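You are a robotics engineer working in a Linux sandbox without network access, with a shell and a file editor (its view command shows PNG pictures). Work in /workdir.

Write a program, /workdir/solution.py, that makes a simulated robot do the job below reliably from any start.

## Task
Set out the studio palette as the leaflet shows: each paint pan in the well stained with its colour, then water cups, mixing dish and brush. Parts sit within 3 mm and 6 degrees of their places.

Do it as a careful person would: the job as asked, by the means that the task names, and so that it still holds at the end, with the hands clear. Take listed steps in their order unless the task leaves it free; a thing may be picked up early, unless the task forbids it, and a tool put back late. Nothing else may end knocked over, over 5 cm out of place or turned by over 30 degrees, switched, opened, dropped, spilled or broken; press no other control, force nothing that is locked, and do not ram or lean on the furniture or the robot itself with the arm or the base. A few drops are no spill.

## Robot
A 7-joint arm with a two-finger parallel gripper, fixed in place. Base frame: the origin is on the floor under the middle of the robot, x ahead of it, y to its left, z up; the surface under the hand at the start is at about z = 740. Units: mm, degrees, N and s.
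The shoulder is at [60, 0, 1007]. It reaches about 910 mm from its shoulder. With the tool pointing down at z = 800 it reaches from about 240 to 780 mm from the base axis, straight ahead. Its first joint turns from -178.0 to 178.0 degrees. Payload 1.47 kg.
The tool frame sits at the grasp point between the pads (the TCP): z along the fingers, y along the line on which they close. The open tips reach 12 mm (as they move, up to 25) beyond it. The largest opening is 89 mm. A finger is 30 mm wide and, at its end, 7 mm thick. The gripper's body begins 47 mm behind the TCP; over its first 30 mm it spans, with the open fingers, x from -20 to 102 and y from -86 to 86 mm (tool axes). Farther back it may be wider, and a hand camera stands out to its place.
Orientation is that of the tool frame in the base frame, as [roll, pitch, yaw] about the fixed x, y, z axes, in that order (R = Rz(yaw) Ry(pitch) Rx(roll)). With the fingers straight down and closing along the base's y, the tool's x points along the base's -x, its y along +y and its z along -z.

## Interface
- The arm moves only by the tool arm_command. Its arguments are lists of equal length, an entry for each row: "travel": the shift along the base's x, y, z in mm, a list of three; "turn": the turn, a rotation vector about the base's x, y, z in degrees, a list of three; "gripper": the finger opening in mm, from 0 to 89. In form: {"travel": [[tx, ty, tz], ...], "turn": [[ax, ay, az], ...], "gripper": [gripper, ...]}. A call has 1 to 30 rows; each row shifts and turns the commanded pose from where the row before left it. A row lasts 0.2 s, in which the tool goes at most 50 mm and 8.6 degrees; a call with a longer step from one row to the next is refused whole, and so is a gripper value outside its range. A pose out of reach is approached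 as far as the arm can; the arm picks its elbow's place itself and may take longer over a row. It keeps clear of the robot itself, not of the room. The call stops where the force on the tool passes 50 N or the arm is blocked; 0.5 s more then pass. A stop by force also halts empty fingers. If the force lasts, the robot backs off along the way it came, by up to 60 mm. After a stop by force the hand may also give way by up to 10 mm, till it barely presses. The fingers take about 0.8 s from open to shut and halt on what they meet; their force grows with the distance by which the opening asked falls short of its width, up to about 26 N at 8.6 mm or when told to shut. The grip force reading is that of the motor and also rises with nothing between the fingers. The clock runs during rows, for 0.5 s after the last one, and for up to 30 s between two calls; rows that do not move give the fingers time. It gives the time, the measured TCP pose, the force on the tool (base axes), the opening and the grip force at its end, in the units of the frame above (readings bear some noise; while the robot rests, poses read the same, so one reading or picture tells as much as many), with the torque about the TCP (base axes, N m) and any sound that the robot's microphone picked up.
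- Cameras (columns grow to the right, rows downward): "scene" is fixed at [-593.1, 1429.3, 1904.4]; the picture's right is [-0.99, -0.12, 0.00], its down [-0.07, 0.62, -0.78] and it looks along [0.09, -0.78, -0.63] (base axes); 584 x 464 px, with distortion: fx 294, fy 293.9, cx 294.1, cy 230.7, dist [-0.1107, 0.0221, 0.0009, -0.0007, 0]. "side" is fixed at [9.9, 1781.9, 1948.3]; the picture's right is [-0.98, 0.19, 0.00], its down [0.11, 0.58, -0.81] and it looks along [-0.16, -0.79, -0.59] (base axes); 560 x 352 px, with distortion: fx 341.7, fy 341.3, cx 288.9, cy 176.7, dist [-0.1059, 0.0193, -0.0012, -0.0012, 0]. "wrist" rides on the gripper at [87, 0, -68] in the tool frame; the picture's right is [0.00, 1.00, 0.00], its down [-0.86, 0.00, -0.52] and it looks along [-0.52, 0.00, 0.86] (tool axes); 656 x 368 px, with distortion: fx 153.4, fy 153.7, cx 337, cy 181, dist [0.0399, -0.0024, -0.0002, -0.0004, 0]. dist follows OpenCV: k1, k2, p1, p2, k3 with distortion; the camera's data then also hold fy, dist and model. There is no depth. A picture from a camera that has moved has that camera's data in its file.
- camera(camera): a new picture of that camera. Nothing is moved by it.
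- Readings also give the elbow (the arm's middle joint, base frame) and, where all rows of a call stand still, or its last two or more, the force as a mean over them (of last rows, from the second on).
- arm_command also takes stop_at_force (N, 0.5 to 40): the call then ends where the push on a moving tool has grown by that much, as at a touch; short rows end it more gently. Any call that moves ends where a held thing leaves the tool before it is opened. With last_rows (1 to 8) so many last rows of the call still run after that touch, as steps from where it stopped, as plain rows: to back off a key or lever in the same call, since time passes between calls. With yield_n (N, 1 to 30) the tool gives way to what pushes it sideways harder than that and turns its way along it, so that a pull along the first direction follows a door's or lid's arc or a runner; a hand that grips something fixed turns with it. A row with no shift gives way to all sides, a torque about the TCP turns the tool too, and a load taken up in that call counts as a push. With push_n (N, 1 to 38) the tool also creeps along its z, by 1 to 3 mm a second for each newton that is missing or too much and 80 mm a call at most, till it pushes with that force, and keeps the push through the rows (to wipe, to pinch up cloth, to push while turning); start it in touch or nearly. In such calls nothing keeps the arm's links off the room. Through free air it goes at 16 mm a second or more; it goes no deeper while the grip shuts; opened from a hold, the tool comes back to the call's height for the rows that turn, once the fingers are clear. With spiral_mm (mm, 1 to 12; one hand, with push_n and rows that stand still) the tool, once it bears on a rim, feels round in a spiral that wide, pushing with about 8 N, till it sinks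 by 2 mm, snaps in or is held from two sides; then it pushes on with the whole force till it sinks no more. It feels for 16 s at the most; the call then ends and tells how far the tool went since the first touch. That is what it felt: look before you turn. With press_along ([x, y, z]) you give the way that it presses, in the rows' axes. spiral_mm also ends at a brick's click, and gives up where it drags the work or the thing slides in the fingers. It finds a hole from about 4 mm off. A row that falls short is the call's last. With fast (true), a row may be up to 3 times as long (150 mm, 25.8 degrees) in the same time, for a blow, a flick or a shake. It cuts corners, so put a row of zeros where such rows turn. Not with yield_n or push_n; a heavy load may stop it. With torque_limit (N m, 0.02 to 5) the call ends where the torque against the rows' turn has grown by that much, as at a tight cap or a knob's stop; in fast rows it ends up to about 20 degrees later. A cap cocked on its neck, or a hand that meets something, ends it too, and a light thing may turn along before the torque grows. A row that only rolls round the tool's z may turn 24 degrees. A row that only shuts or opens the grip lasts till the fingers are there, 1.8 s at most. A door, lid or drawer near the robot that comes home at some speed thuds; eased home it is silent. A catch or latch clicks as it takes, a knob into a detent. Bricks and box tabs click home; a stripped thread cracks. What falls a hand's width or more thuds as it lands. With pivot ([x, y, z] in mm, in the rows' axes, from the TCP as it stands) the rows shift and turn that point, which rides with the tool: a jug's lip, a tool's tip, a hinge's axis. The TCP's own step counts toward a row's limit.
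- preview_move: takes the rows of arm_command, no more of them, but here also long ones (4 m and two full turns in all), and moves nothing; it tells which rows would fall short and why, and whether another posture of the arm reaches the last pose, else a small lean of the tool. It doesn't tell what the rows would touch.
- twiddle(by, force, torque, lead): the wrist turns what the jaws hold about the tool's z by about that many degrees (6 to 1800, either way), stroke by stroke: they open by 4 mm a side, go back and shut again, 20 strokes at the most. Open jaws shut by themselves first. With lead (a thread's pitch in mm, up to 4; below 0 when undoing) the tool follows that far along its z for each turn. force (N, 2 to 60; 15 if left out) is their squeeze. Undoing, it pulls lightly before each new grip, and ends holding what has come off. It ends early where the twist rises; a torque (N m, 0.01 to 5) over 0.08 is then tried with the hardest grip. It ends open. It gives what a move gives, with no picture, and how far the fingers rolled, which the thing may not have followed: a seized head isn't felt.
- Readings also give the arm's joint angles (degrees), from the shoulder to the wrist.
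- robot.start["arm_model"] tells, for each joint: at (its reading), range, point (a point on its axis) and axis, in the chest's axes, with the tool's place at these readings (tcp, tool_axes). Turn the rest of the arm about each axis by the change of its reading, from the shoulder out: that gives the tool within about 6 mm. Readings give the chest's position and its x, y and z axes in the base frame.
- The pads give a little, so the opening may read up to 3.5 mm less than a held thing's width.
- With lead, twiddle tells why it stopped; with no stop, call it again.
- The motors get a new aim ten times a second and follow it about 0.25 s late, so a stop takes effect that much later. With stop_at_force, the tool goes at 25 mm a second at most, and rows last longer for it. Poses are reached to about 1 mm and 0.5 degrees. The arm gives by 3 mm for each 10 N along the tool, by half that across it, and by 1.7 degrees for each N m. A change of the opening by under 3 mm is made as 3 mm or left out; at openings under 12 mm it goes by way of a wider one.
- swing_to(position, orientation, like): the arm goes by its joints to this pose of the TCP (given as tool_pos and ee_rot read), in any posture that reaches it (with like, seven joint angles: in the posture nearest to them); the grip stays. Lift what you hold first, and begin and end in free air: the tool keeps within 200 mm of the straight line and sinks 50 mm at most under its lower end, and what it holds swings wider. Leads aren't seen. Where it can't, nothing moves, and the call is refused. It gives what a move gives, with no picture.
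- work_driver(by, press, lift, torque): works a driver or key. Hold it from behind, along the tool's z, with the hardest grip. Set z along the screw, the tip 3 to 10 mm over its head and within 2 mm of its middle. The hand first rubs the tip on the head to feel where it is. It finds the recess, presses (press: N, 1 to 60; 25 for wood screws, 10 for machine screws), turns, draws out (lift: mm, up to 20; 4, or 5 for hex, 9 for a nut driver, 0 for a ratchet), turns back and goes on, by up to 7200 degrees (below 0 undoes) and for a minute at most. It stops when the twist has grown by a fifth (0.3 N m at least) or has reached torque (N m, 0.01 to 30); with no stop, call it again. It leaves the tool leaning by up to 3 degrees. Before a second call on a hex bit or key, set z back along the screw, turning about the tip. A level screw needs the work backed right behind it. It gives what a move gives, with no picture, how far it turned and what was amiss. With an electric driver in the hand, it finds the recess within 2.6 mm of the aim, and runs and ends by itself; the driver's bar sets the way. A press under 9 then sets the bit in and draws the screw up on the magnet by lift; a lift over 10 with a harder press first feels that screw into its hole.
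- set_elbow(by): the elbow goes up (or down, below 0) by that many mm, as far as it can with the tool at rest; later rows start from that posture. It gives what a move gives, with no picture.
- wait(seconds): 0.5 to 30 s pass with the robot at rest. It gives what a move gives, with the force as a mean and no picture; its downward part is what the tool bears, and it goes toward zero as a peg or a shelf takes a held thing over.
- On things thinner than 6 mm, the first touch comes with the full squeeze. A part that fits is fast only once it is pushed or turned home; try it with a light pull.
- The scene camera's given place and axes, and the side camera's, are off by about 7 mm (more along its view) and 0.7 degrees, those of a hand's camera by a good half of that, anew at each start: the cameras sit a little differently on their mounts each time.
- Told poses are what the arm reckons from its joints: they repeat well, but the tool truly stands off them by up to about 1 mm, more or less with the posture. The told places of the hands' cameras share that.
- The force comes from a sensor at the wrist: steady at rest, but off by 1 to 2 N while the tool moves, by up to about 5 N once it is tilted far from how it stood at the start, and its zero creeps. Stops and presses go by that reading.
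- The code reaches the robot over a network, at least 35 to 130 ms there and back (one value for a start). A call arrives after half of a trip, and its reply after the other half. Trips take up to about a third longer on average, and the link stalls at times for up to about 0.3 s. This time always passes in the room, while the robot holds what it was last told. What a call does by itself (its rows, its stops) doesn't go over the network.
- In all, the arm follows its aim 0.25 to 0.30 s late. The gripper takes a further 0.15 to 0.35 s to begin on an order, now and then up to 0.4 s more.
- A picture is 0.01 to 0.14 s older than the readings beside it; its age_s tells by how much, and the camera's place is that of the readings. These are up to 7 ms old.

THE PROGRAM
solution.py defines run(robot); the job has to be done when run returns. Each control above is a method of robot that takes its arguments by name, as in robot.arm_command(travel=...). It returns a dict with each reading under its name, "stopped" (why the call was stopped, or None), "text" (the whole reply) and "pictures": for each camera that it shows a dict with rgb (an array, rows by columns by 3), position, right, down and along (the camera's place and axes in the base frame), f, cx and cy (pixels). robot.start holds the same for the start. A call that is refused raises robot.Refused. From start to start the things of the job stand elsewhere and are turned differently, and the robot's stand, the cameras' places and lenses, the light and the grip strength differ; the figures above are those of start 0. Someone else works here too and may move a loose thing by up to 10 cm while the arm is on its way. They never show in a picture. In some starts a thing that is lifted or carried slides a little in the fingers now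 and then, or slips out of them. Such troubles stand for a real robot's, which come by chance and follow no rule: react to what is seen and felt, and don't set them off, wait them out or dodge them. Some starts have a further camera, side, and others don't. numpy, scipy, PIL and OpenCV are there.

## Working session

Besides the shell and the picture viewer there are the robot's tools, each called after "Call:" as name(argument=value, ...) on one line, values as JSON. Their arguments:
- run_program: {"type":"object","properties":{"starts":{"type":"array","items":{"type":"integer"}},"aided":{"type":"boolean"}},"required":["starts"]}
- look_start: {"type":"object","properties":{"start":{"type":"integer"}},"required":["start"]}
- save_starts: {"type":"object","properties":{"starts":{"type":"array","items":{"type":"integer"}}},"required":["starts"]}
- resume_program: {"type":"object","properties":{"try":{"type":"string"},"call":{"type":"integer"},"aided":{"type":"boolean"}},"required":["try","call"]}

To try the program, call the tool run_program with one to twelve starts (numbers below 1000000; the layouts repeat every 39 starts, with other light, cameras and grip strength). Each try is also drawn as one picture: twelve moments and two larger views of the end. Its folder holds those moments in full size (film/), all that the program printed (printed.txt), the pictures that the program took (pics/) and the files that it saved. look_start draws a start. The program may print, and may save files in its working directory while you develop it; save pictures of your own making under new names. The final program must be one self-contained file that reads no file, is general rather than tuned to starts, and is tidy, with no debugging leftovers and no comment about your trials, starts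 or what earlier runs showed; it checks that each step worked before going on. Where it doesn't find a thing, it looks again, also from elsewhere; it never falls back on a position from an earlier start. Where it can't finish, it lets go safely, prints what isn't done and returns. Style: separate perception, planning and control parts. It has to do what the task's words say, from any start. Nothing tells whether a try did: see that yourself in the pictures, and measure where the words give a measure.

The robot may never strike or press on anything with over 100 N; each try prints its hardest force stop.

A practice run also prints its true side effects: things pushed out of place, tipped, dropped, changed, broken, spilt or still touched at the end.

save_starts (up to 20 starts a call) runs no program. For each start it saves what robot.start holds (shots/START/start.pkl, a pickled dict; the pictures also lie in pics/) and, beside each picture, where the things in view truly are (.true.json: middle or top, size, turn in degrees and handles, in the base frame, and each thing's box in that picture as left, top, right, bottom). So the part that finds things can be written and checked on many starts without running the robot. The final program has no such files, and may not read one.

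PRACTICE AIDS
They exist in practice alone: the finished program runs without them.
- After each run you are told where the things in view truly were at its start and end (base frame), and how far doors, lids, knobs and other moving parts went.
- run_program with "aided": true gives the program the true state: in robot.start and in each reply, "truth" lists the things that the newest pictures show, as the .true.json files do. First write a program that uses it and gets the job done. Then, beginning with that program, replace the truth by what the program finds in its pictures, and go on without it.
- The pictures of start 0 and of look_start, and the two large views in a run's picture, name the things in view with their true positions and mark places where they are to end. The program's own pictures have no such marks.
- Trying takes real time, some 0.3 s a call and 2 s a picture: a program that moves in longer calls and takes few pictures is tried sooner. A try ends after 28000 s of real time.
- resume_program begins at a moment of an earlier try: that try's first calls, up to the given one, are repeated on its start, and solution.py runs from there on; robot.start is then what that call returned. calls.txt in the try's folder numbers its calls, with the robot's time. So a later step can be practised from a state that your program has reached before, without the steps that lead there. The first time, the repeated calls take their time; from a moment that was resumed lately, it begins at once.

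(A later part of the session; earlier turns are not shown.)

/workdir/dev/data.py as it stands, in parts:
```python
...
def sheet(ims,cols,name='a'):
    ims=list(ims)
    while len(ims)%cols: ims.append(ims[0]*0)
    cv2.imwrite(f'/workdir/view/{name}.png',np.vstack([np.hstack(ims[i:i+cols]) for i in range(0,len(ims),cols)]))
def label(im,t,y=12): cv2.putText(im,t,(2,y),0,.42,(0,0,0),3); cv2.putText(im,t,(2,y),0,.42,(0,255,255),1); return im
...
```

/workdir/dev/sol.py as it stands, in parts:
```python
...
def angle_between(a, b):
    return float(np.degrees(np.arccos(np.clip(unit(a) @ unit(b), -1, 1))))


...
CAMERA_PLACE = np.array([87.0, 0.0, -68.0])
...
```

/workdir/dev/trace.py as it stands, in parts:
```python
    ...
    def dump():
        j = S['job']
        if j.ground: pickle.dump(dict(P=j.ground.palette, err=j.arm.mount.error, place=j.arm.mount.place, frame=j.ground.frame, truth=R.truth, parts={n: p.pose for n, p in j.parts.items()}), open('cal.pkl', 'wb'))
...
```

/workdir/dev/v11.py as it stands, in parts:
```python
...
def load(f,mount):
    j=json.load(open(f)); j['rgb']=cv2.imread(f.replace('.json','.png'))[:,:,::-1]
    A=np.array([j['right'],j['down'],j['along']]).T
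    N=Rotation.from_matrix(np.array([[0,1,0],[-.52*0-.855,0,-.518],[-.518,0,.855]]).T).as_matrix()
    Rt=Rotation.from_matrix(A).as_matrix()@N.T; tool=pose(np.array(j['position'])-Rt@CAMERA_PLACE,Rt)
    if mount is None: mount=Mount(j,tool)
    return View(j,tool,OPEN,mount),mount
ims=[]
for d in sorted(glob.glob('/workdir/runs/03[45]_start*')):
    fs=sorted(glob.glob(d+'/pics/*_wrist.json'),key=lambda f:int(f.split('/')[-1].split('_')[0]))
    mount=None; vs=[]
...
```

View /workdir/view/a.png

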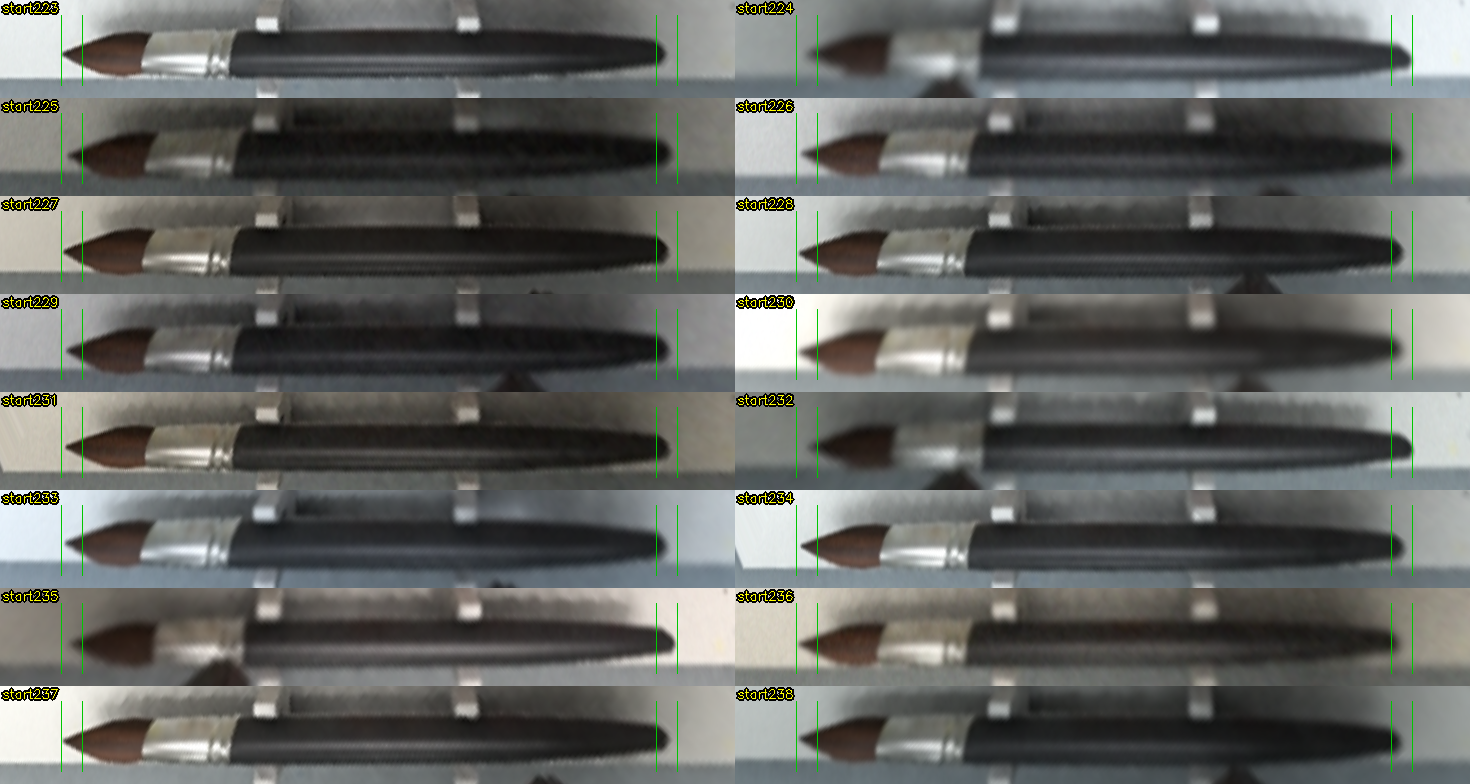

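```bash
cd /workdir/dev && export OMP_NUM_THREADS=1 && cat > v12.py <<'EOF'
from data import *
import json,sys
N=Rotation.from_matrix(np.array([[0,1,0],[-.855,0,-.518],[-.518,0,.855]]).T).as_matrix()
C={223:(364,476),224:(435,336),225:(365,336),226:(364,407),227:(364,407),228:(364,336),229:(364,336),230:(445,29),231:(445,130),232:(470,371),233:(364,336),234:(445,130),235:(435,336),236:(294,406),237:(364,406),238:(445,30)}
ev={}
for d in sorted(glob.glob('/workdir/runs/03[45]_start*')):
    s=int(d[-3:]); c=np.array(C[s]); ex=np.array([0,-1.]) if c[0]==445 else np.array([1,-1.])/2**.5; ey=np.array([-ex[1],ex[0]])
    fs=sorted(glob.glob(d+'/pics/*_wrist.json'),key=lambda f:int(f.split('/')[-1].split('_')[0]))
    seq=[]
    for f in fs:
        j=json.load(open(f)); A=np.array([j['right'],j['down'],j['along']]).T
        Rt=Rotation.from_matrix(A).as_matrix()@N.T; t=np.array(j['position'])-Rt@CAMERA_PLACE
        im=cv2.imread(f.replace('.json','.png'),0)
        l=np.array([(t[:2]-c)@ex,(t[:2]-c)@ey]); on=abs(l[0])<150 and -130<l[1]<100
        # fingers wide open: dark at the open tips' pixels, on both sides
        seq.append((f,t,l,on,angle_between(Rt[:,2],-Z)))
    ev[s]=seq
pickle.dump(ev,open('/tmp/ev.pkl','wb'))
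for f,t,l,on,a in ev[233][22:70]: print(f.split('/')[-1],np.round(t[2]),np.round(l),on,round(a))
ims=[label(cv2.resize(cv2.imread(f.replace('.json','.png')),(262,147)),f.split('/')[-1][:3]) for f,*_ in ev[233][22:58]]
sheet(ims,6)
EOF
python v12.py
```

```text
081_wrist.json 858.0 [ 167. -150.] False 15
085_wrist.json 860.0 [  -4. -146.] False 3
089_wrist.json 816.0 [ 199. -113.] False 0
093_wrist.json 816.0 [ 175. -101.] False 0
096_wrist.json 816.0 [274. 152.] False 0
099_wrist.json 816.0 [299. 142.] False 0
103_wrist.json 814.0 [ 331. -145.] False 0
106_wrist.json 815.0 [ 316. -129.] False 0
110_wrist.json 818.0 [ 328. -131.] False 0
118_wrist.json 805.0 [90. 70.] True 0
124_wrist.json 824.0 [92. 70.] True 0
128_wrist.json 814.0 [-331. -174.] False 0
131_wrist.json 815.0 [-343. -188.] False 0
134_wrist.json 819.0 [-342. -175.] False 0
142_wrist.json 806.0 [47. 71.] True 0
149_wrist.json 825.0 [47. 71.] True 0
153_wrist.json 815.0 [ 280. -144.] False 0
156_wrist.json 815.0 [ 266. -134.] False 0
160_wrist.json 819.0 [ 276. -135.] False 0
167_wrist.json 806.0 [-3. 71.] True 0
174_wrist.json 825.0 [-0. 70.] True 0
177_wrist.json 814.0 [393.  21.] False 0
180_wrist.json 818.0 [372.  10.] False 15
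184_wrist.json 814.0 [377.  33.] False 0
187_wrist.json 811.0 [405.  26.] False 18
195_wrist.json 805.0 [-48.  70.] True 0
201_wrist.json 825.0 [-47.  71.] True 0
205_wrist.json 814.0 [310.  36.] False 0
208_wrist.json 814.0 [326.  25.] False 0
211_wrist.json 818.0 [321.  37.] False 0
219_wrist.json 805.0 [-95.  70.] True 0
225_wrist.json 825.0 [-94.  70.] True 0
229_wrist.json 815.0 [139. 140.] False 0
232_wrist.json 814.0 [147.  89.] True 0
235_wrist.json 818.0 [149. 144.] False 0
243_wrist.json 806.0 [-122.   21.] True 0
249_wrist.json 825.0 [-123.   20.] True 0
252_wrist.json 815.0 [-271.  -69.] False 0
256_wrist.json 815.0 [-256.  -57.] False 0
259_wrist.json 818.0 [-268.  -57.] False 0
266_wrist.json 806.0 [-123.  -25.] True 0
273_wrist.json 825.0 [-123.  -24.] True 0
276_wrist.json 814.0 [-135. -190.] False 0
279_wrist.json 814.0 [-117. -181.] False 0
282_wrist.json 819.0 [-130. -179.] False 0
290_wrist.json 806.0 [122. -25.] True 0
296_wrist.json 825.0 [122. -25.] True 0
299_wrist.json 815.0 [-282.  130.] False 0
```

View /workdir/view/a.png

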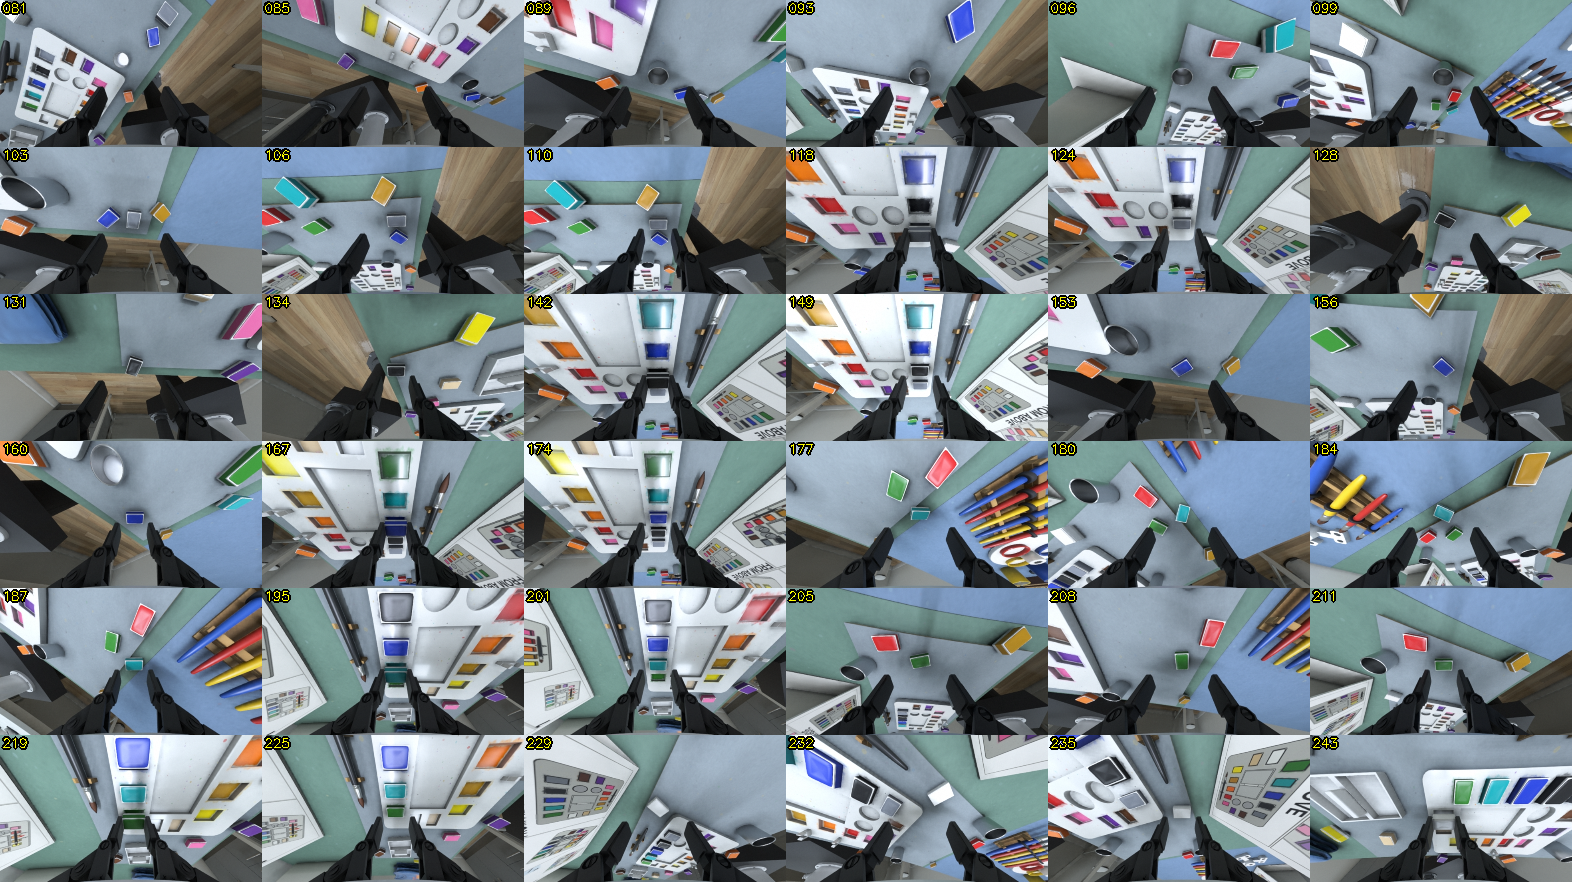

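```bash
cd /workdir/dev && export OMP_NUM_THREADS=1 && cat > v13.py <<'EOF'
from data import *
ev=pickle.load(open('/tmp/ev.pkl','rb'))
num=lambda f:int(f.split('/')[-1].split('_')[0])
out=[]
for s,seq in ev.items():
    ims=np.array([cv2.imread(f.replace('.json','.png')).max(2) for f,*_ in seq],np.float32)
    dark=ims<70
    m=(dark[3:20].mean(0)>.95); m[:215]=0; m[290:]=0   # tips of the open fingers
    op=np.array([d[m].mean() for d in dark])>.8
    calls=[l.split() for l in open(seq[0][0].split('/pics')[0]+'/calls.txt')]
    txt=''
    for i,(f,t,l,on,a) in enumerate(seq):
        txt+='o' if op[i] else ('H' if on and t[2]<812 and a<30 and not op[i-1] else 'r' if not op[i-1] and on else 'P')
    print(s,txt)
    for i,c in enumerate(txt[:-1]):
        if (c=='P' and txt[i+1]!='H') or (c=='H' and txt[i+1] not in 'Hr'):
            a,b=num(seq[i][0]),num(seq[i+1][0])
            out.append((s,i)); print('   ',c,a,b,'z',round(seq[i][1][2]),'tilt',round(seq[i][4]),np.round(seq[i][2]),'->',np.round(seq[i+1][2]))
pickle.dump(out,open('/tmp/out.pkl','wb'))
EOF
python v13.py
```

```text
223 ooooooooooooooooooooooooooooooooooooooooooooooooooPHrooPooPHrooPHrooPHrooPHrooPHrooPHrooPHrooPHroooPoooPooPHrooPooPHrooPHrooPHrooPHrooooooPoooooooPHrooPrrooooooPrrooooooPHroooo
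    P 200 214 z 810 tilt 30 [-259.  131.] -> [231.  83.]
    P 412 425 z 807 tilt 15 [-393.  -15.] -> [-205. -120.]
    P 435 448 z 822 tilt 15 [-228. -118.] -> [-216. -129.]
    P 477 491 z 814 tilt 0 [267.  21.] -> [303. -69.]
    P 600 613 z 828 tilt 0 [336. 113.] -> [187.  55.]
    P 658 665 z 828 tilt 0 [132. 147.] -> [ 65. -25.]
    P 693 700 z 829 tilt 0 [-252.   40.] -> [-29.  -0.]
224 ooooooooooooooooooooooooooooooooPHroooPooPHrooPHrooPHrooPHrooPHroooPHrooPHrooPHrooPHrooPHrooPHrooPHroooPooPHroooooooPoooPrrooPrrooooooPrrooooooooPrroooo
    P 144 159 z 811 tilt 15 [-413. -128.] -> [-227. -131.]
    P 457 471 z 808 tilt 21 [-133. -202.] -> [-242.  -85.]
    P 516 529 z 808 tilt 21 [398. 132.] -> [251. -96.]
    P 539 546 z 801 tilt 60 [ 288. -120.] -> [54. 17.]
    P 562 569 z 827 tilt 15 [274. 145.] -> [ 61. -16.]
    P 597 604 z 830 tilt 0 [-329.   55.] -> [-31.   0.]
    P 638 645 z 821 tilt 1 [ -1. 144.] -> [  -1. -114.]
225 ooooooooooooooooooooooooooooooPHrooPHrooPHrooPHrooPHroooProooPooPHrooPHrooPHrooPHroooPHrooPHroooPooPHrooPHrooooooPrrooPrrooooooPrrooooooPHroooo
    P 242 249 z 805 tilt 0 [-122.   21.] -> [-124.   21.]
    P 262 276 z 816 tilt 10 [-389.   41.] -> [-285. -104.]
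    P 428 441 z 809 tilt 23 [391.  81.] -> [261. -33.]
    P 506 513 z 829 tilt 0 [194. 133.] -> [62. 23.]
    P 529 536 z 828 tilt 0 [346. 157.] -> [ 64. -24.]
    P 565 572 z 830 tilt 0 [-267.   55.] -> [-32.  -1.]
226 ooooooooooooooooooooooooooooooooooooPHroooPooPHroooPHrooPHrooPHrooPHrooPHroooPHrooPHroooPooPHrooPHrooPHrooPHrooPHrooooooPHrooPrrooooooPrrooooooPrroooo
    P 159 173 z 809 tilt 18 [-207.  176.] -> [-224. -134.]
    P 378 392 z 810 tilt 17 [-396.  -27.] -> [-225. -106.]
    P 549 556 z 828 tilt 0 [347. 101.] -> [ 62. -25.]
    P 584 591 z 830 tilt 0 [-267.   53.] -> [-32.  -2.]
    P 619 626 z 820 tilt 1 [  0. 140.] -> [  -1. -117.]
227 ooooooooooooooooooooooooooooooPHrooPHroooPooPHrooPHrooPHrooPHrooPHroooPooPHrooPHroooPooPHroooPooPHrooPHrooPHrooPHrooooooPHrooPrrooooooPrrooooooPHroooo
    P 163 178 z 811 tilt 15 [404.  46.] -> [261. -77.]
    P 306 322 z 812 tilt 15 [-115. -217.] -> [265. -79.]
    P 380 394 z 812 tilt 13 [-391.  -67.] -> [-297. -117.]
    P 426 440 z 812 tilt 15 [405. -79.] -> [277. -76.]
    P 574 581 z 829 tilt 0 [220. 139.] -> [ 63. -26.]
    P 609 616 z 830 tilt 0 [-286.   31.] -> [-32.  -0.]
228 oooooooooooooooooooooooooooooooPHrooPHrooPHrooPHrooPHrooPHrooPHrooPHrooPHrooPooPHrooPHroooPooPHrooPHrooPHrooooooPrrooPrrooooooPrrooooooPHroooo
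    P 331 345 z 806 tilt 15 [-403.  -75.] -> [-282. -106.]
    P 401 414 z 814 tilt 14 [258. 178.] -> [217.  -4.]
    P 502 509 z 828 tilt 0 [298.  95.] -> [63. 22.]
    P 525 532 z 827 tilt 0 [353. 111.] -> [ 64. -27.]
    P 560 567 z 829 tilt 0 [-283.   36.] -> [-30.  -1.]
229 oooooooooooooooooooooooooooooooooooooooooooooooooPHrooPHrooPHrooPHrooPHrooooooPHrooPHroooPooPHrooPHroooPooooooPooooooPoooooooooooooooooooooooooPooooooPHrooPooPHrooPHrooPHrooPHrooooooPrrrooPrrooooooPrrooooooPHroooo
    P 366 380 z 815 tilt 8 [-161. -201.] -> [229. -44.]
    P 435 438 z 804 tilt 33 [-414.  -28.] -> [-396.  -33.]
    P 457 460 z 803 tilt 34 [-418.  -29.] -> [-396.  -34.]
    P 479 485 z 806 tilt 31 [-414.  -27.] -> [-171. -145.]
    P 564 567 z 803 tilt 34 [-416.  -29.] -> [-396.  -34.]
    P 608 622 z 804 tilt 0 [396.  80.] -> [278. -47.]
    P 730 738 z 829 tilt 0 [221.  77.] -> [65. 22.]
    P 755 762 z 829 tilt 0 [316. 149.] -> [ 65. -27.]
    P 790 797 z 831 tilt 0 [-297.   50.] -> [-30.  -2.]
230 ooooooooooooooooooooooooooooooPHrooPHrooPHrooPHrooPHrooPooPHrooPHrooPHrooPHroooPoooooPHrooPoooooooPHrooPHroooPHroooPHHooooooooPHrooPrrooooooPrrrooooooPHroooo
    P 230 244 z 813 tilt 15 [  69. -157.] -> [292. -55.]
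    P 348 351 z 806 tilt 18 [-406.   25.] -> [-400.   11.]
    P 390 402 z 819 tilt 0 [290.  54.] -> [213.  26.]
    H 509 518 z 810 tilt 1 [ 90. -72.] -> [ 95. -76.]
    P 566 573 z 829 tilt 0 [293. 150.] -> [ 62. -24.]
    P 602 609 z 829 tilt 0 [-267.   55.] -> [-30.  -1.]
231 ooooooooooooooooooooooooooooooPoooooooooPHrooPHrooPHrooPHroooPHroooPooPHrooPHrooPHrooPHrooPHroooPHroooPooPHrooPooPHrooPHrooooooPooooooooooooooooooooooooooooooooooooooooooooooooooooooooooooooooooPrroooPooPrrooooooPrrooooooPrroooo
    P 111 125 z 818 tilt 0 [337. -48.] -> [295. -30.]
    P 282 296 z 814 tilt 17 [303. 194.] -> [276.  12.]
    P 449 463 z 819 tilt 17 [ 133. -169.] -> [295.   6.]
    P 492 505 z 814 tilt 15 [  30. -155.] -> [-225.  -86.]
    P 569 582 z 828 tilt 0 [222.  86.] -> [120.  33.]
    P 788 795 z 829 tilt 0 [284. 107.] -> [63. 24.]
    P 813 827 z 833 tilt 21 [137.  90.] -> [215.  85.]
    P 833 840 z 829 tilt 0 [223.  90.] -> [ 62. -23.]
    P 868 875 z 830 tilt 0 [-267.   55.] -> [-32.   1.]
    P 902 909 z 821 tilt 1 [ -1. 144.] -> [  -2. -114.]
232 oooooooooooooooooooooooooooooooPHrooPHrooPHrooPooPHrooPHrooPHroooPooPHrooPHrooPHrooPooPHrooPHroooPooPHrooPHroooPHrooooooPrroooPooooooPooooooPooooooPooooooPooooooPooooooPooPrrooooooPrrrrooooooPrroooo
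    P 193 207 z 814 tilt 15 [343.  74.] -> [-220. -107.]
    P 289 303 z 810 tilt 13 [-390.   -8.] -> [-235. -107.]
    P 379 392 z 806 tilt 15 [-407.  -48.] -> [-250. -105.]
    P 448 461 z 811 tilt 15 [ 260. -215.] -> [ 220. -105.]
    P 552 559 z 829 tilt 0 [192.   4.] -> [66. 25.]
    P 578 581 z 813 tilt 19 [200. 168.] -> [166. 125.]
    P 599 603 z 813 tilt 19 [201. 169.] -> [166. 125.]
    P 621 624 z 814 tilt 19 [200. 170.] -> [165. 125.]
    P 643 646 z 813 tilt 18 [200. 169.] -> [165. 126.]
    P 665 668 z 813 tilt 19 [202. 168.] -> [166. 124.]
    P 687 690 z 813 tilt 19 [202. 169.] -> [166. 126.]
    P 708 722 z 812 tilt 19 [201. 168.] -> [ 214. -107.]
    P 728 735 z 829 tilt 0 [ 232. -104.] -> [ 66. -22.]
    P 763 770 z 830 tilt 0 [-263.   56.] -> [-28.   1.]
    P 808 815 z 821 tilt 1 [  3. 144.] -> [   3. -114.]
233 ooooooooooooooooooooooooooooooPHrooPHrooPHroooPHrooPHrooPHrooPHrooPHrooPHroooPHroooPHrooPHrooPHrooPHrooooooPrrooPHrooooooPrrrrooooooPHroooo
    P 463 471 z 828 tilt 0 [192. -97.] -> [63. 24.]
    P 522 529 z 829 tilt 0 [-266.   53.] -> [-32.  -1.]
234 ooooooooooooooooooooooooooooooPHrooPHrooPHrooPHrooPHrooPHHrooPHroooPooPHroooPHrooPHrooPHrooPooPHrooPHrooPHrooooooPrrooPHrooooooPrrooooooPHroooo
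    P 287 301 z 811 tilt 23 [ -30. -197.] -> [-224.  -86.]
    P 404 418 z 814 tilt 15 [ 200. -166.] -> [280.  51.]
    P 506 513 z 829 tilt 0 [136. 165.] -> [62. 25.]
    P 564 571 z 830 tilt 0 [-303.   35.] -> [-32.   1.]
235 oooooooooooooooooooooooooooooooPHroooPHrooPHrooPHrooPHroooPoooPooPHrooPHrooPHrooPHrooPHrooPHroooPHrooPHrooPHrooooooPrrooPrrooooooPrrooooooPHroooo
    P 241 255 z 810 tilt 31 [241. 195.] -> [ 286. -111.]
    P 265 279 z 822 tilt 15 [288. -89.] -> [ 275. -103.]
    P 510 517 z 829 tilt 0 [169. 149.] -> [62. 25.]
    P 532 540 z 829 tilt 0 [183.  85.] -> [ 61. -23.]
    P 568 575 z 830 tilt 0 [-308.   49.] -> [-32.  -0.]
236 ooooooooooooooooooooooooooooooPHrooPHroooPooooooPooPooooooooPooooooooPHrooPHrooPHroooPoooPooPHrooPHrooPHroooPoooPooPHrooPHrooPHrooPHrooPHroooPHrooooooPHrooPrrooooooPrrrrooooooPHroooo
    P 162 165 z 811 tilt 15 [407.  20.] -> [406.  10.]
    P 184 199 z 811 tilt 15 [476.   6.] -> [202.  24.]
    P 205 219 z 819 tilt 0 [210.  27.] -> [129.  36.]
    P 244 258 z 813 tilt 15 [204.  12.] -> [208.  30.]
    P 357 371 z 813 tilt 1 [249. 187.] -> [258.   5.]
    P 380 394 z 822 tilt 14 [263.  28.] -> [246.  11.]
    P 472 486 z 813 tilt 0 [ -54. -207.] -> [-237.  -96.]
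    P 495 509 z 822 tilt 15 [-237. -120.] -> [-240. -118.]
    P 690 697 z 829 tilt 0 [218. 110.] -> [ 62. -26.]
    P 725 732 z 829 tilt 0 [-268.   56.] -> [-33.  -1.]
237 ooooooooooooooooooooooooooooooooPHrooPHrooPHrooPHrooPHrooPHrooPHrooPHrooPHrooPHrooPHroooPoooPooPHrooPHrooPHrooooooPrroooPrrooooooPrrooooooPrroooo
    P 384 397 z 808 tilt 0 [ 108. -203.] -> [226. -49.]
    P 407 426 z 806 tilt 45 [ 221. -101.] -> [217. -62.]
    P 513 520 z 829 tilt 0 [194.  88.] -> [63. 24.]
    P 539 546 z 823 tilt 13 [396. 105.] -> [ 61. -16.]
    P 574 581 z 829 tilt 0 [-310.   49.] -> [-31.   1.]
    P 609 617 z 821 tilt 1 [  0. 145.] -> [  -1. -113.]
238 oooooooooooooooooooooooooooooooPHroooPoooPooPHrooPHrooPHroooPHrooPHrooPHrooPHrooPHrooPHrooPHrooPooPoooooooPHrooPHrooPHrooooooPrroooPoooPooooPHrooooooPrrooooooPHroooo
    P 145 159 z 813 tilt 0 [-169. -204.] -> [-308. -110.]
    P 169 184 z 821 tilt 15 [-305. -132.] -> [-307. -131.]
    P 429 442 z 813 tilt 15 [  55. -150.] -> [219.  28.]
    P 448 461 z 819 tilt 0 [232.  31.] -> [165. -13.]
    P 566 573 z 828 tilt 0 [287. 106.] -> [65. 24.]
    P 593 606 z 808 tilt 21 [194. 199.] -> [233.  70.]
    P 615 629 z 821 tilt 15 [237.  73.] -> [215.  57.]
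    P 676 683 z 829 tilt 0 [-263.   55.] -> [-28.   0.]
```

```bash
cd /workdir/dev && export OMP_NUM_THREADS=1 && cat > v14.py <<'EOF'
from data import *
import sys
ev=pickle.load(open('/tmp/ev.pkl','rb'))
num=lambda f:int(f.split('/')[-1].split('_')[0])
ims=[]
for a in sys.argv[1:]:
    s,c=map(int,a.split(':')); seq=ev[s]; i=[num(e[0]) for e in seq].index(c)
    for k in (0,1,2,4,5):
        f=seq[i+k][0]; im=cv2.imread(f.replace('.json','.png'))[20:310,100:570]
        ims.append(label(cv2.resize(im,(320,197),interpolation=cv2.INTER_AREA),f'{s}:{num(f)}'))
sheet(ims,5)
EOF
python v14.py 223:600 230:390 230:509 231:111 231:569 236:205 238:448 223:477 229:608; for a in "223 570 590" "230 375 385" ; do set -- $a; sed -n "$2,$3p" ../runs/034_start$1/calls.txt | tr '\n' ';'; echo; done
```

```text
570 722.0 s arm_command;571 722.0 s camera;572 722.3 s preview_move;573 724.1 s arm_command;574 724.2 s camera;575 724.3 s preview_move;576 727.3 s arm_command;577 727.3 s camera;578 727.5 s preview_move;579 730.4 s arm_command;580 730.5 s camera;581 735.7 s preview_move;582 737.5 s arm_command;583 737.5 s camera;584 737.6 s preview_move;585 741.0 s arm_command;586 741.0 s camera;587 742.1 s preview_move;588 744.3 s arm_command;589 744.3 s camera;590 745.2 s arm_command;
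375 475.1 s preview_move;376 478.2 s arm_command;377 478.3 s camera;378 486.8 s preview_move;379 488.2 s arm_command;380 488.2 s camera;381 488.4 s preview_move;382 491.8 s arm_command;383 491.9 s camera;384 492.3 s preview_move;385 495.7 s arm_command;
```

View /workdir/view/a.png

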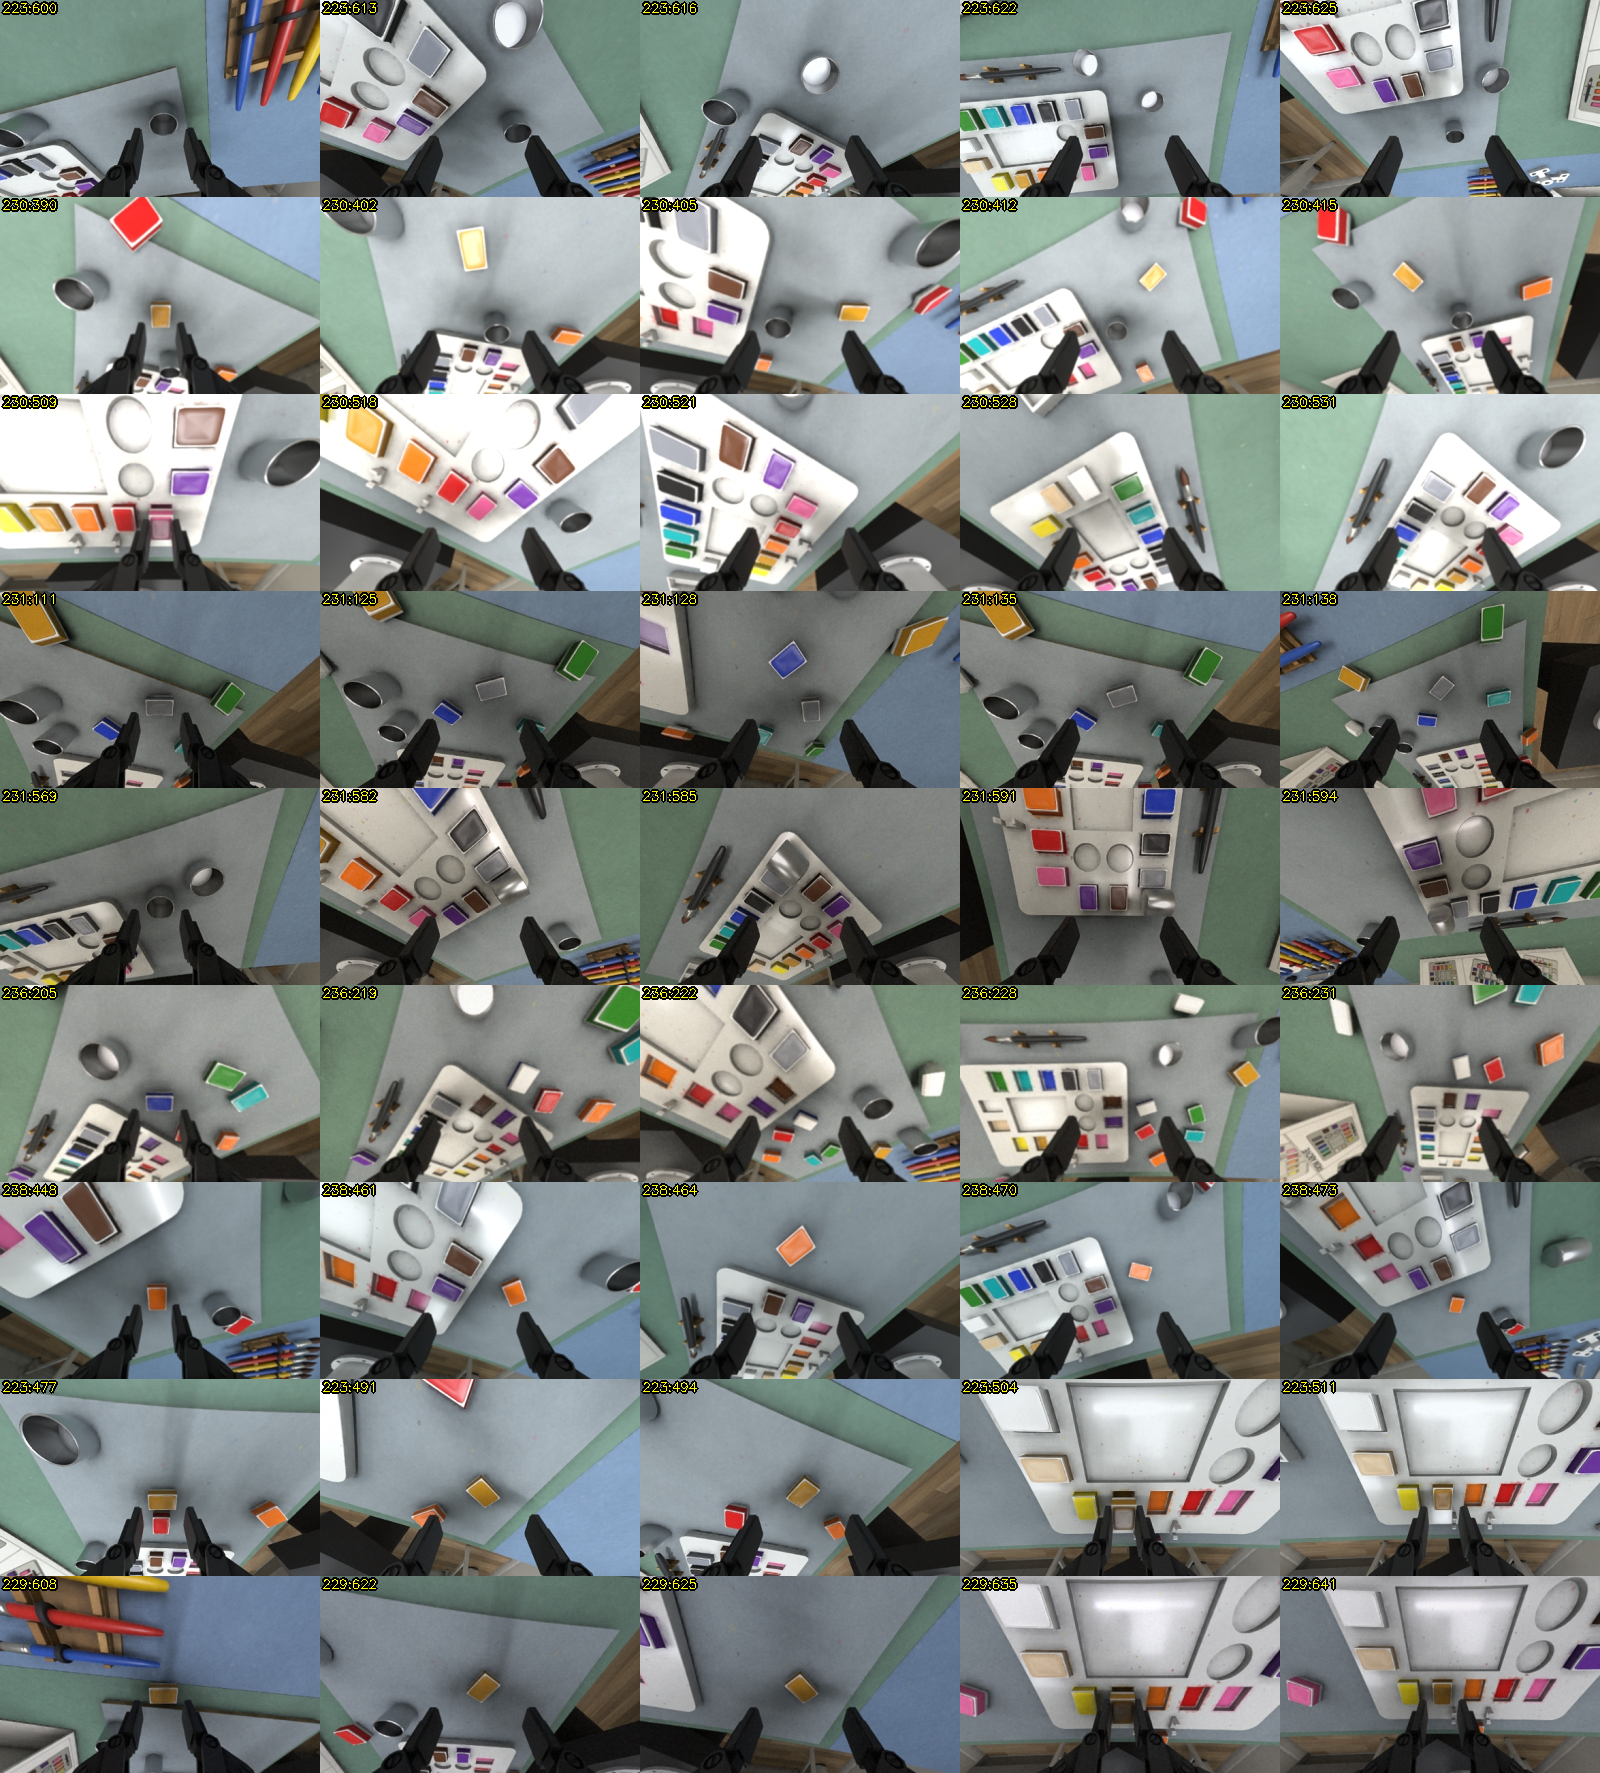

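```bash
cd /workdir/dev && export OMP_NUM_THREADS=1 && cat > v15.py <<'EOF'
from data import *
import sys
ev=pickle.load(open('/tmp/ev.pkl','rb'))
num=lambda f:int(f.split('/')[-1].split('_')[0])
ims=[]
for a in sys.argv[1:]:
    s,c=map(int,a.split(':')); seq=ev[s]; i=[num(e[0]) for e in seq].index(c)
    for k in (-3,-2,-1,0):
        f=seq[i+k][0]; im=cv2.imread(f.replace('.json','.png'))[110:250,257:417]
        ims.append(label(cv2.resize(im,(320,280),interpolation=cv2.INTER_CUBIC),f'{s}:{num(f)}'))
sheet(ims,4)
EOF
python v15.py 232:578 232:708 229:435 229:479 229:587 230:348; grep -n "^def fit_part" -A42 sol.py; grep -n "^def confirmed" -A28 sol.py; grep -n "^LEVEL\|LEVEL =" sol.py
```

```text
908:def fit_part(shape, where, views, spread=LOOSE, reaches=(4, 3, 2, 1.5), frame=None):
909-    """Fits a part's pose to pictures; it may shift and turn by spread along a frame's axes."""
910-    hub = pose(where[:3, 3], None if frame is None else frame[:3, :3])
911-    local, values = inverse(hub) @ where, np.zeros(6)
912-    score = 0.0
913-    for reach in reaches:
914-        marks = [(v, part_marks(v, shape, where, reach)) for v in views]
915-        marks = [(v, *m) for v, m in marks if m is not None]
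916-        if not marks:
917-            break
918-        weights, strengths = (np.concatenate([m[k] for m in marks]) for k in (4, 5))
919-
920-        def residuals(trial):
921-            moved = nudged(hub, trial) @ local
922-            return np.concatenate([((v.project(carry(moved, points)) - seen) * across).sum(1)
923-                                   for v, points, seen, across, _, _ in marks])
924-
925-        values, misfit = solve(residuals, values, spread, 0.4 + reach / 4,
926-                               weights * strengths / (4 * shape.grain))
927-        where = nudged(hub, values) @ local
928-        met = weights * strengths / (1 + (misfit / 0.9) ** 4)
929-        score = float(met.sum() / (weights.sum() + 30))
930-    return Part(shape, where, score)
931-
932-
933-def best_views(views, point, count, slanting=False):
934-    """The nearest views that show the surroundings of a point, from above or from aslant."""
935-    around = point + ring(25, 0, 8)[0]
936-    merits = []
937-    for view in views:
938-        steep = max(unit(view.eye - point)[2], 0)
939-        angle = steep * (1.08 - steep ** 2) if slanting else steep ** 0.5
940-        merits.append(view.shows(view.project(around)).mean() ** 3 * angle / np.linalg.norm(view.eye - point))
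941-    return [views[i] for i in np.argsort(merits)[::-1][:count] if merits[i] > 0.3 * max(merits) > 0]
942-
943-
944-class Patch:
945-    """A piece of a picture as a camera facing it would see it, with maps of its lines."""
946-
947-    WAYS = 16
948-
949-    def __init__(self, view, centre, grain, half):
950-        sight = unit(centre - view.eye)
1276:def confirmed(name, part, views, ground):
1277-    """The part fitted anew if the pictures still show it about where it was, or None.
1278-
1279-    A pan that lies face down shows weakly.  So may a cup, but little else looks like its rim or its black mouth.
1280-    """
1281-    found, sure = best_reading(part.shape, [part], views, ground), SURE[part.shape]
1282-    if name in PAN_WELLS and pan_costs(found, views, ground)[name] > 8:
1283-        return None
1284-    if name in CUPS and (mouth_shade(found, views, ground) or np.inf) < MOUTH_SHADE:
1285-        sure *= 0.5
1286-    elif name in CUPS:
1287-        sure *= 0.6 if found.tilt < (50 if ground.is_on_palette(found.centre) else 10) else 1.0
1288-        sure /= max(steeliness(found, views, ground), 0.8)
1289-    elif found.tilt > 135:
1290-        sure *= 0.7
1291-    shift = np.linalg.norm(found.centre - part.centre)
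1292-    seen_twice = part.score > sure and shift < 2.5 and angle_between(found.pose[:3, 2], part.pose[:3, 2]) < 8
1293-    return found if shift < 8 and found.score > max(0.21, sure + (-0.05 if seen_twice else 0.05)) else None
1294-
1295-
1296-def off_home(name, part, palette):
1297-    """How far a part is from its place: level distance, height and angle; the forks centre the brush."""
1298-    home = palette @ HOMES[name]
1299-    shift = (part.centre - home[:3, 3]) @ palette[:3, :3] * (1, 0.5 if part.shape is BRUSH else 1, 1)
1300-    angle = angle_between(part.pose[:3, 2], home[:3, 2])
1301-    if not part.shape.is_round:
1302-        angle = np.hypot(angle, wrap(bearing(part.pose[:3, 0]) - bearing(home[:3, 0]), 180))
1303-    return np.array([np.linalg.norm(shift[:2]), abs(shift[2]), angle])
1304-
905:LOOSE, LEVEL = (8, 8, 8, 20, 20, 20), (8, 8, 0, 0, 0, 20)Traceback (most recent call last):
  File "/workdir/dev/v15.py", line 7, in <module>
    s,c=map(int,a.split(':')); seq=ev[s]; i=[num(e[0]) for e in seq].index(c)
                                            ~~~~~~~~~~~~~~~~~~~~~~~~~~~~~~^^^
ValueError: 587 is not in list
```

View /workdir/view/a.png

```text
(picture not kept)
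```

```bash
cd /workdir/dev && export OMP_NUM_THREADS=1 && python v15.py 232:578 232:708 229:435 229:479 230:348 && grep -n "^def best_reading" -A24 sol.py
```

```text
1221:def best_reading(shape, fits, views, ground):
1222-    """The pose that suits a shape best, starting from rival fits of one part, also turned over."""
1223-    views = best_views(views, fits[0].centre, 4, shape is CUP)
1224-    starts = [fit.pose for fit in fits[:4]]
1225-    if shape is not DISH:
1226-        starts += [laid_down(shape, start @ TURNED_OVER, ground) for start in starts[:2]]
1227-    readings = [settled(fit_part(shape, start, views), views, ground) for start in starts]
1228-    return max(readings, key=lambda reading: merit(reading, views, ground))
1229-
1230-
1231-def pan_costs(pan, views, ground):
1232-    """How much speaks against each name for a pan. One that looks white may be another lying face down."""
1233-    upright = Part(pan.shape, pan.pose @ TURNED_OVER) if pan.tilt > 135 else pan
1234-    misfits = paint_misfits(upright, views, ground)
1235-    costs = {name: naming_cost(misfits, name) if misfits else 4.0 for name in PAN_WELLS}
1236-    if misfits and upright.tilt < 45 and looks_white(misfits):
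1237-        turned = fit_part(PAINTED_PAN, laid_down(pan.shape, upright.pose @ TURNED_OVER, ground), views)
1238-        band = paint_misfits(turned, views, ground)
1239-        for name in PAN_WELLS if turned.score > 0.35 else ():
1240-            cost = naming_cost(band, name) if band else 3.0
1241-            costs[name] = costs[name] + np.clip(cost - 3, 0, 6) if name == "white" else min(costs[name], 1 + cost / 2)
1242-    return costs
1243-
1244-
1245-def name_pans(fits, names, views, ground, others):
```

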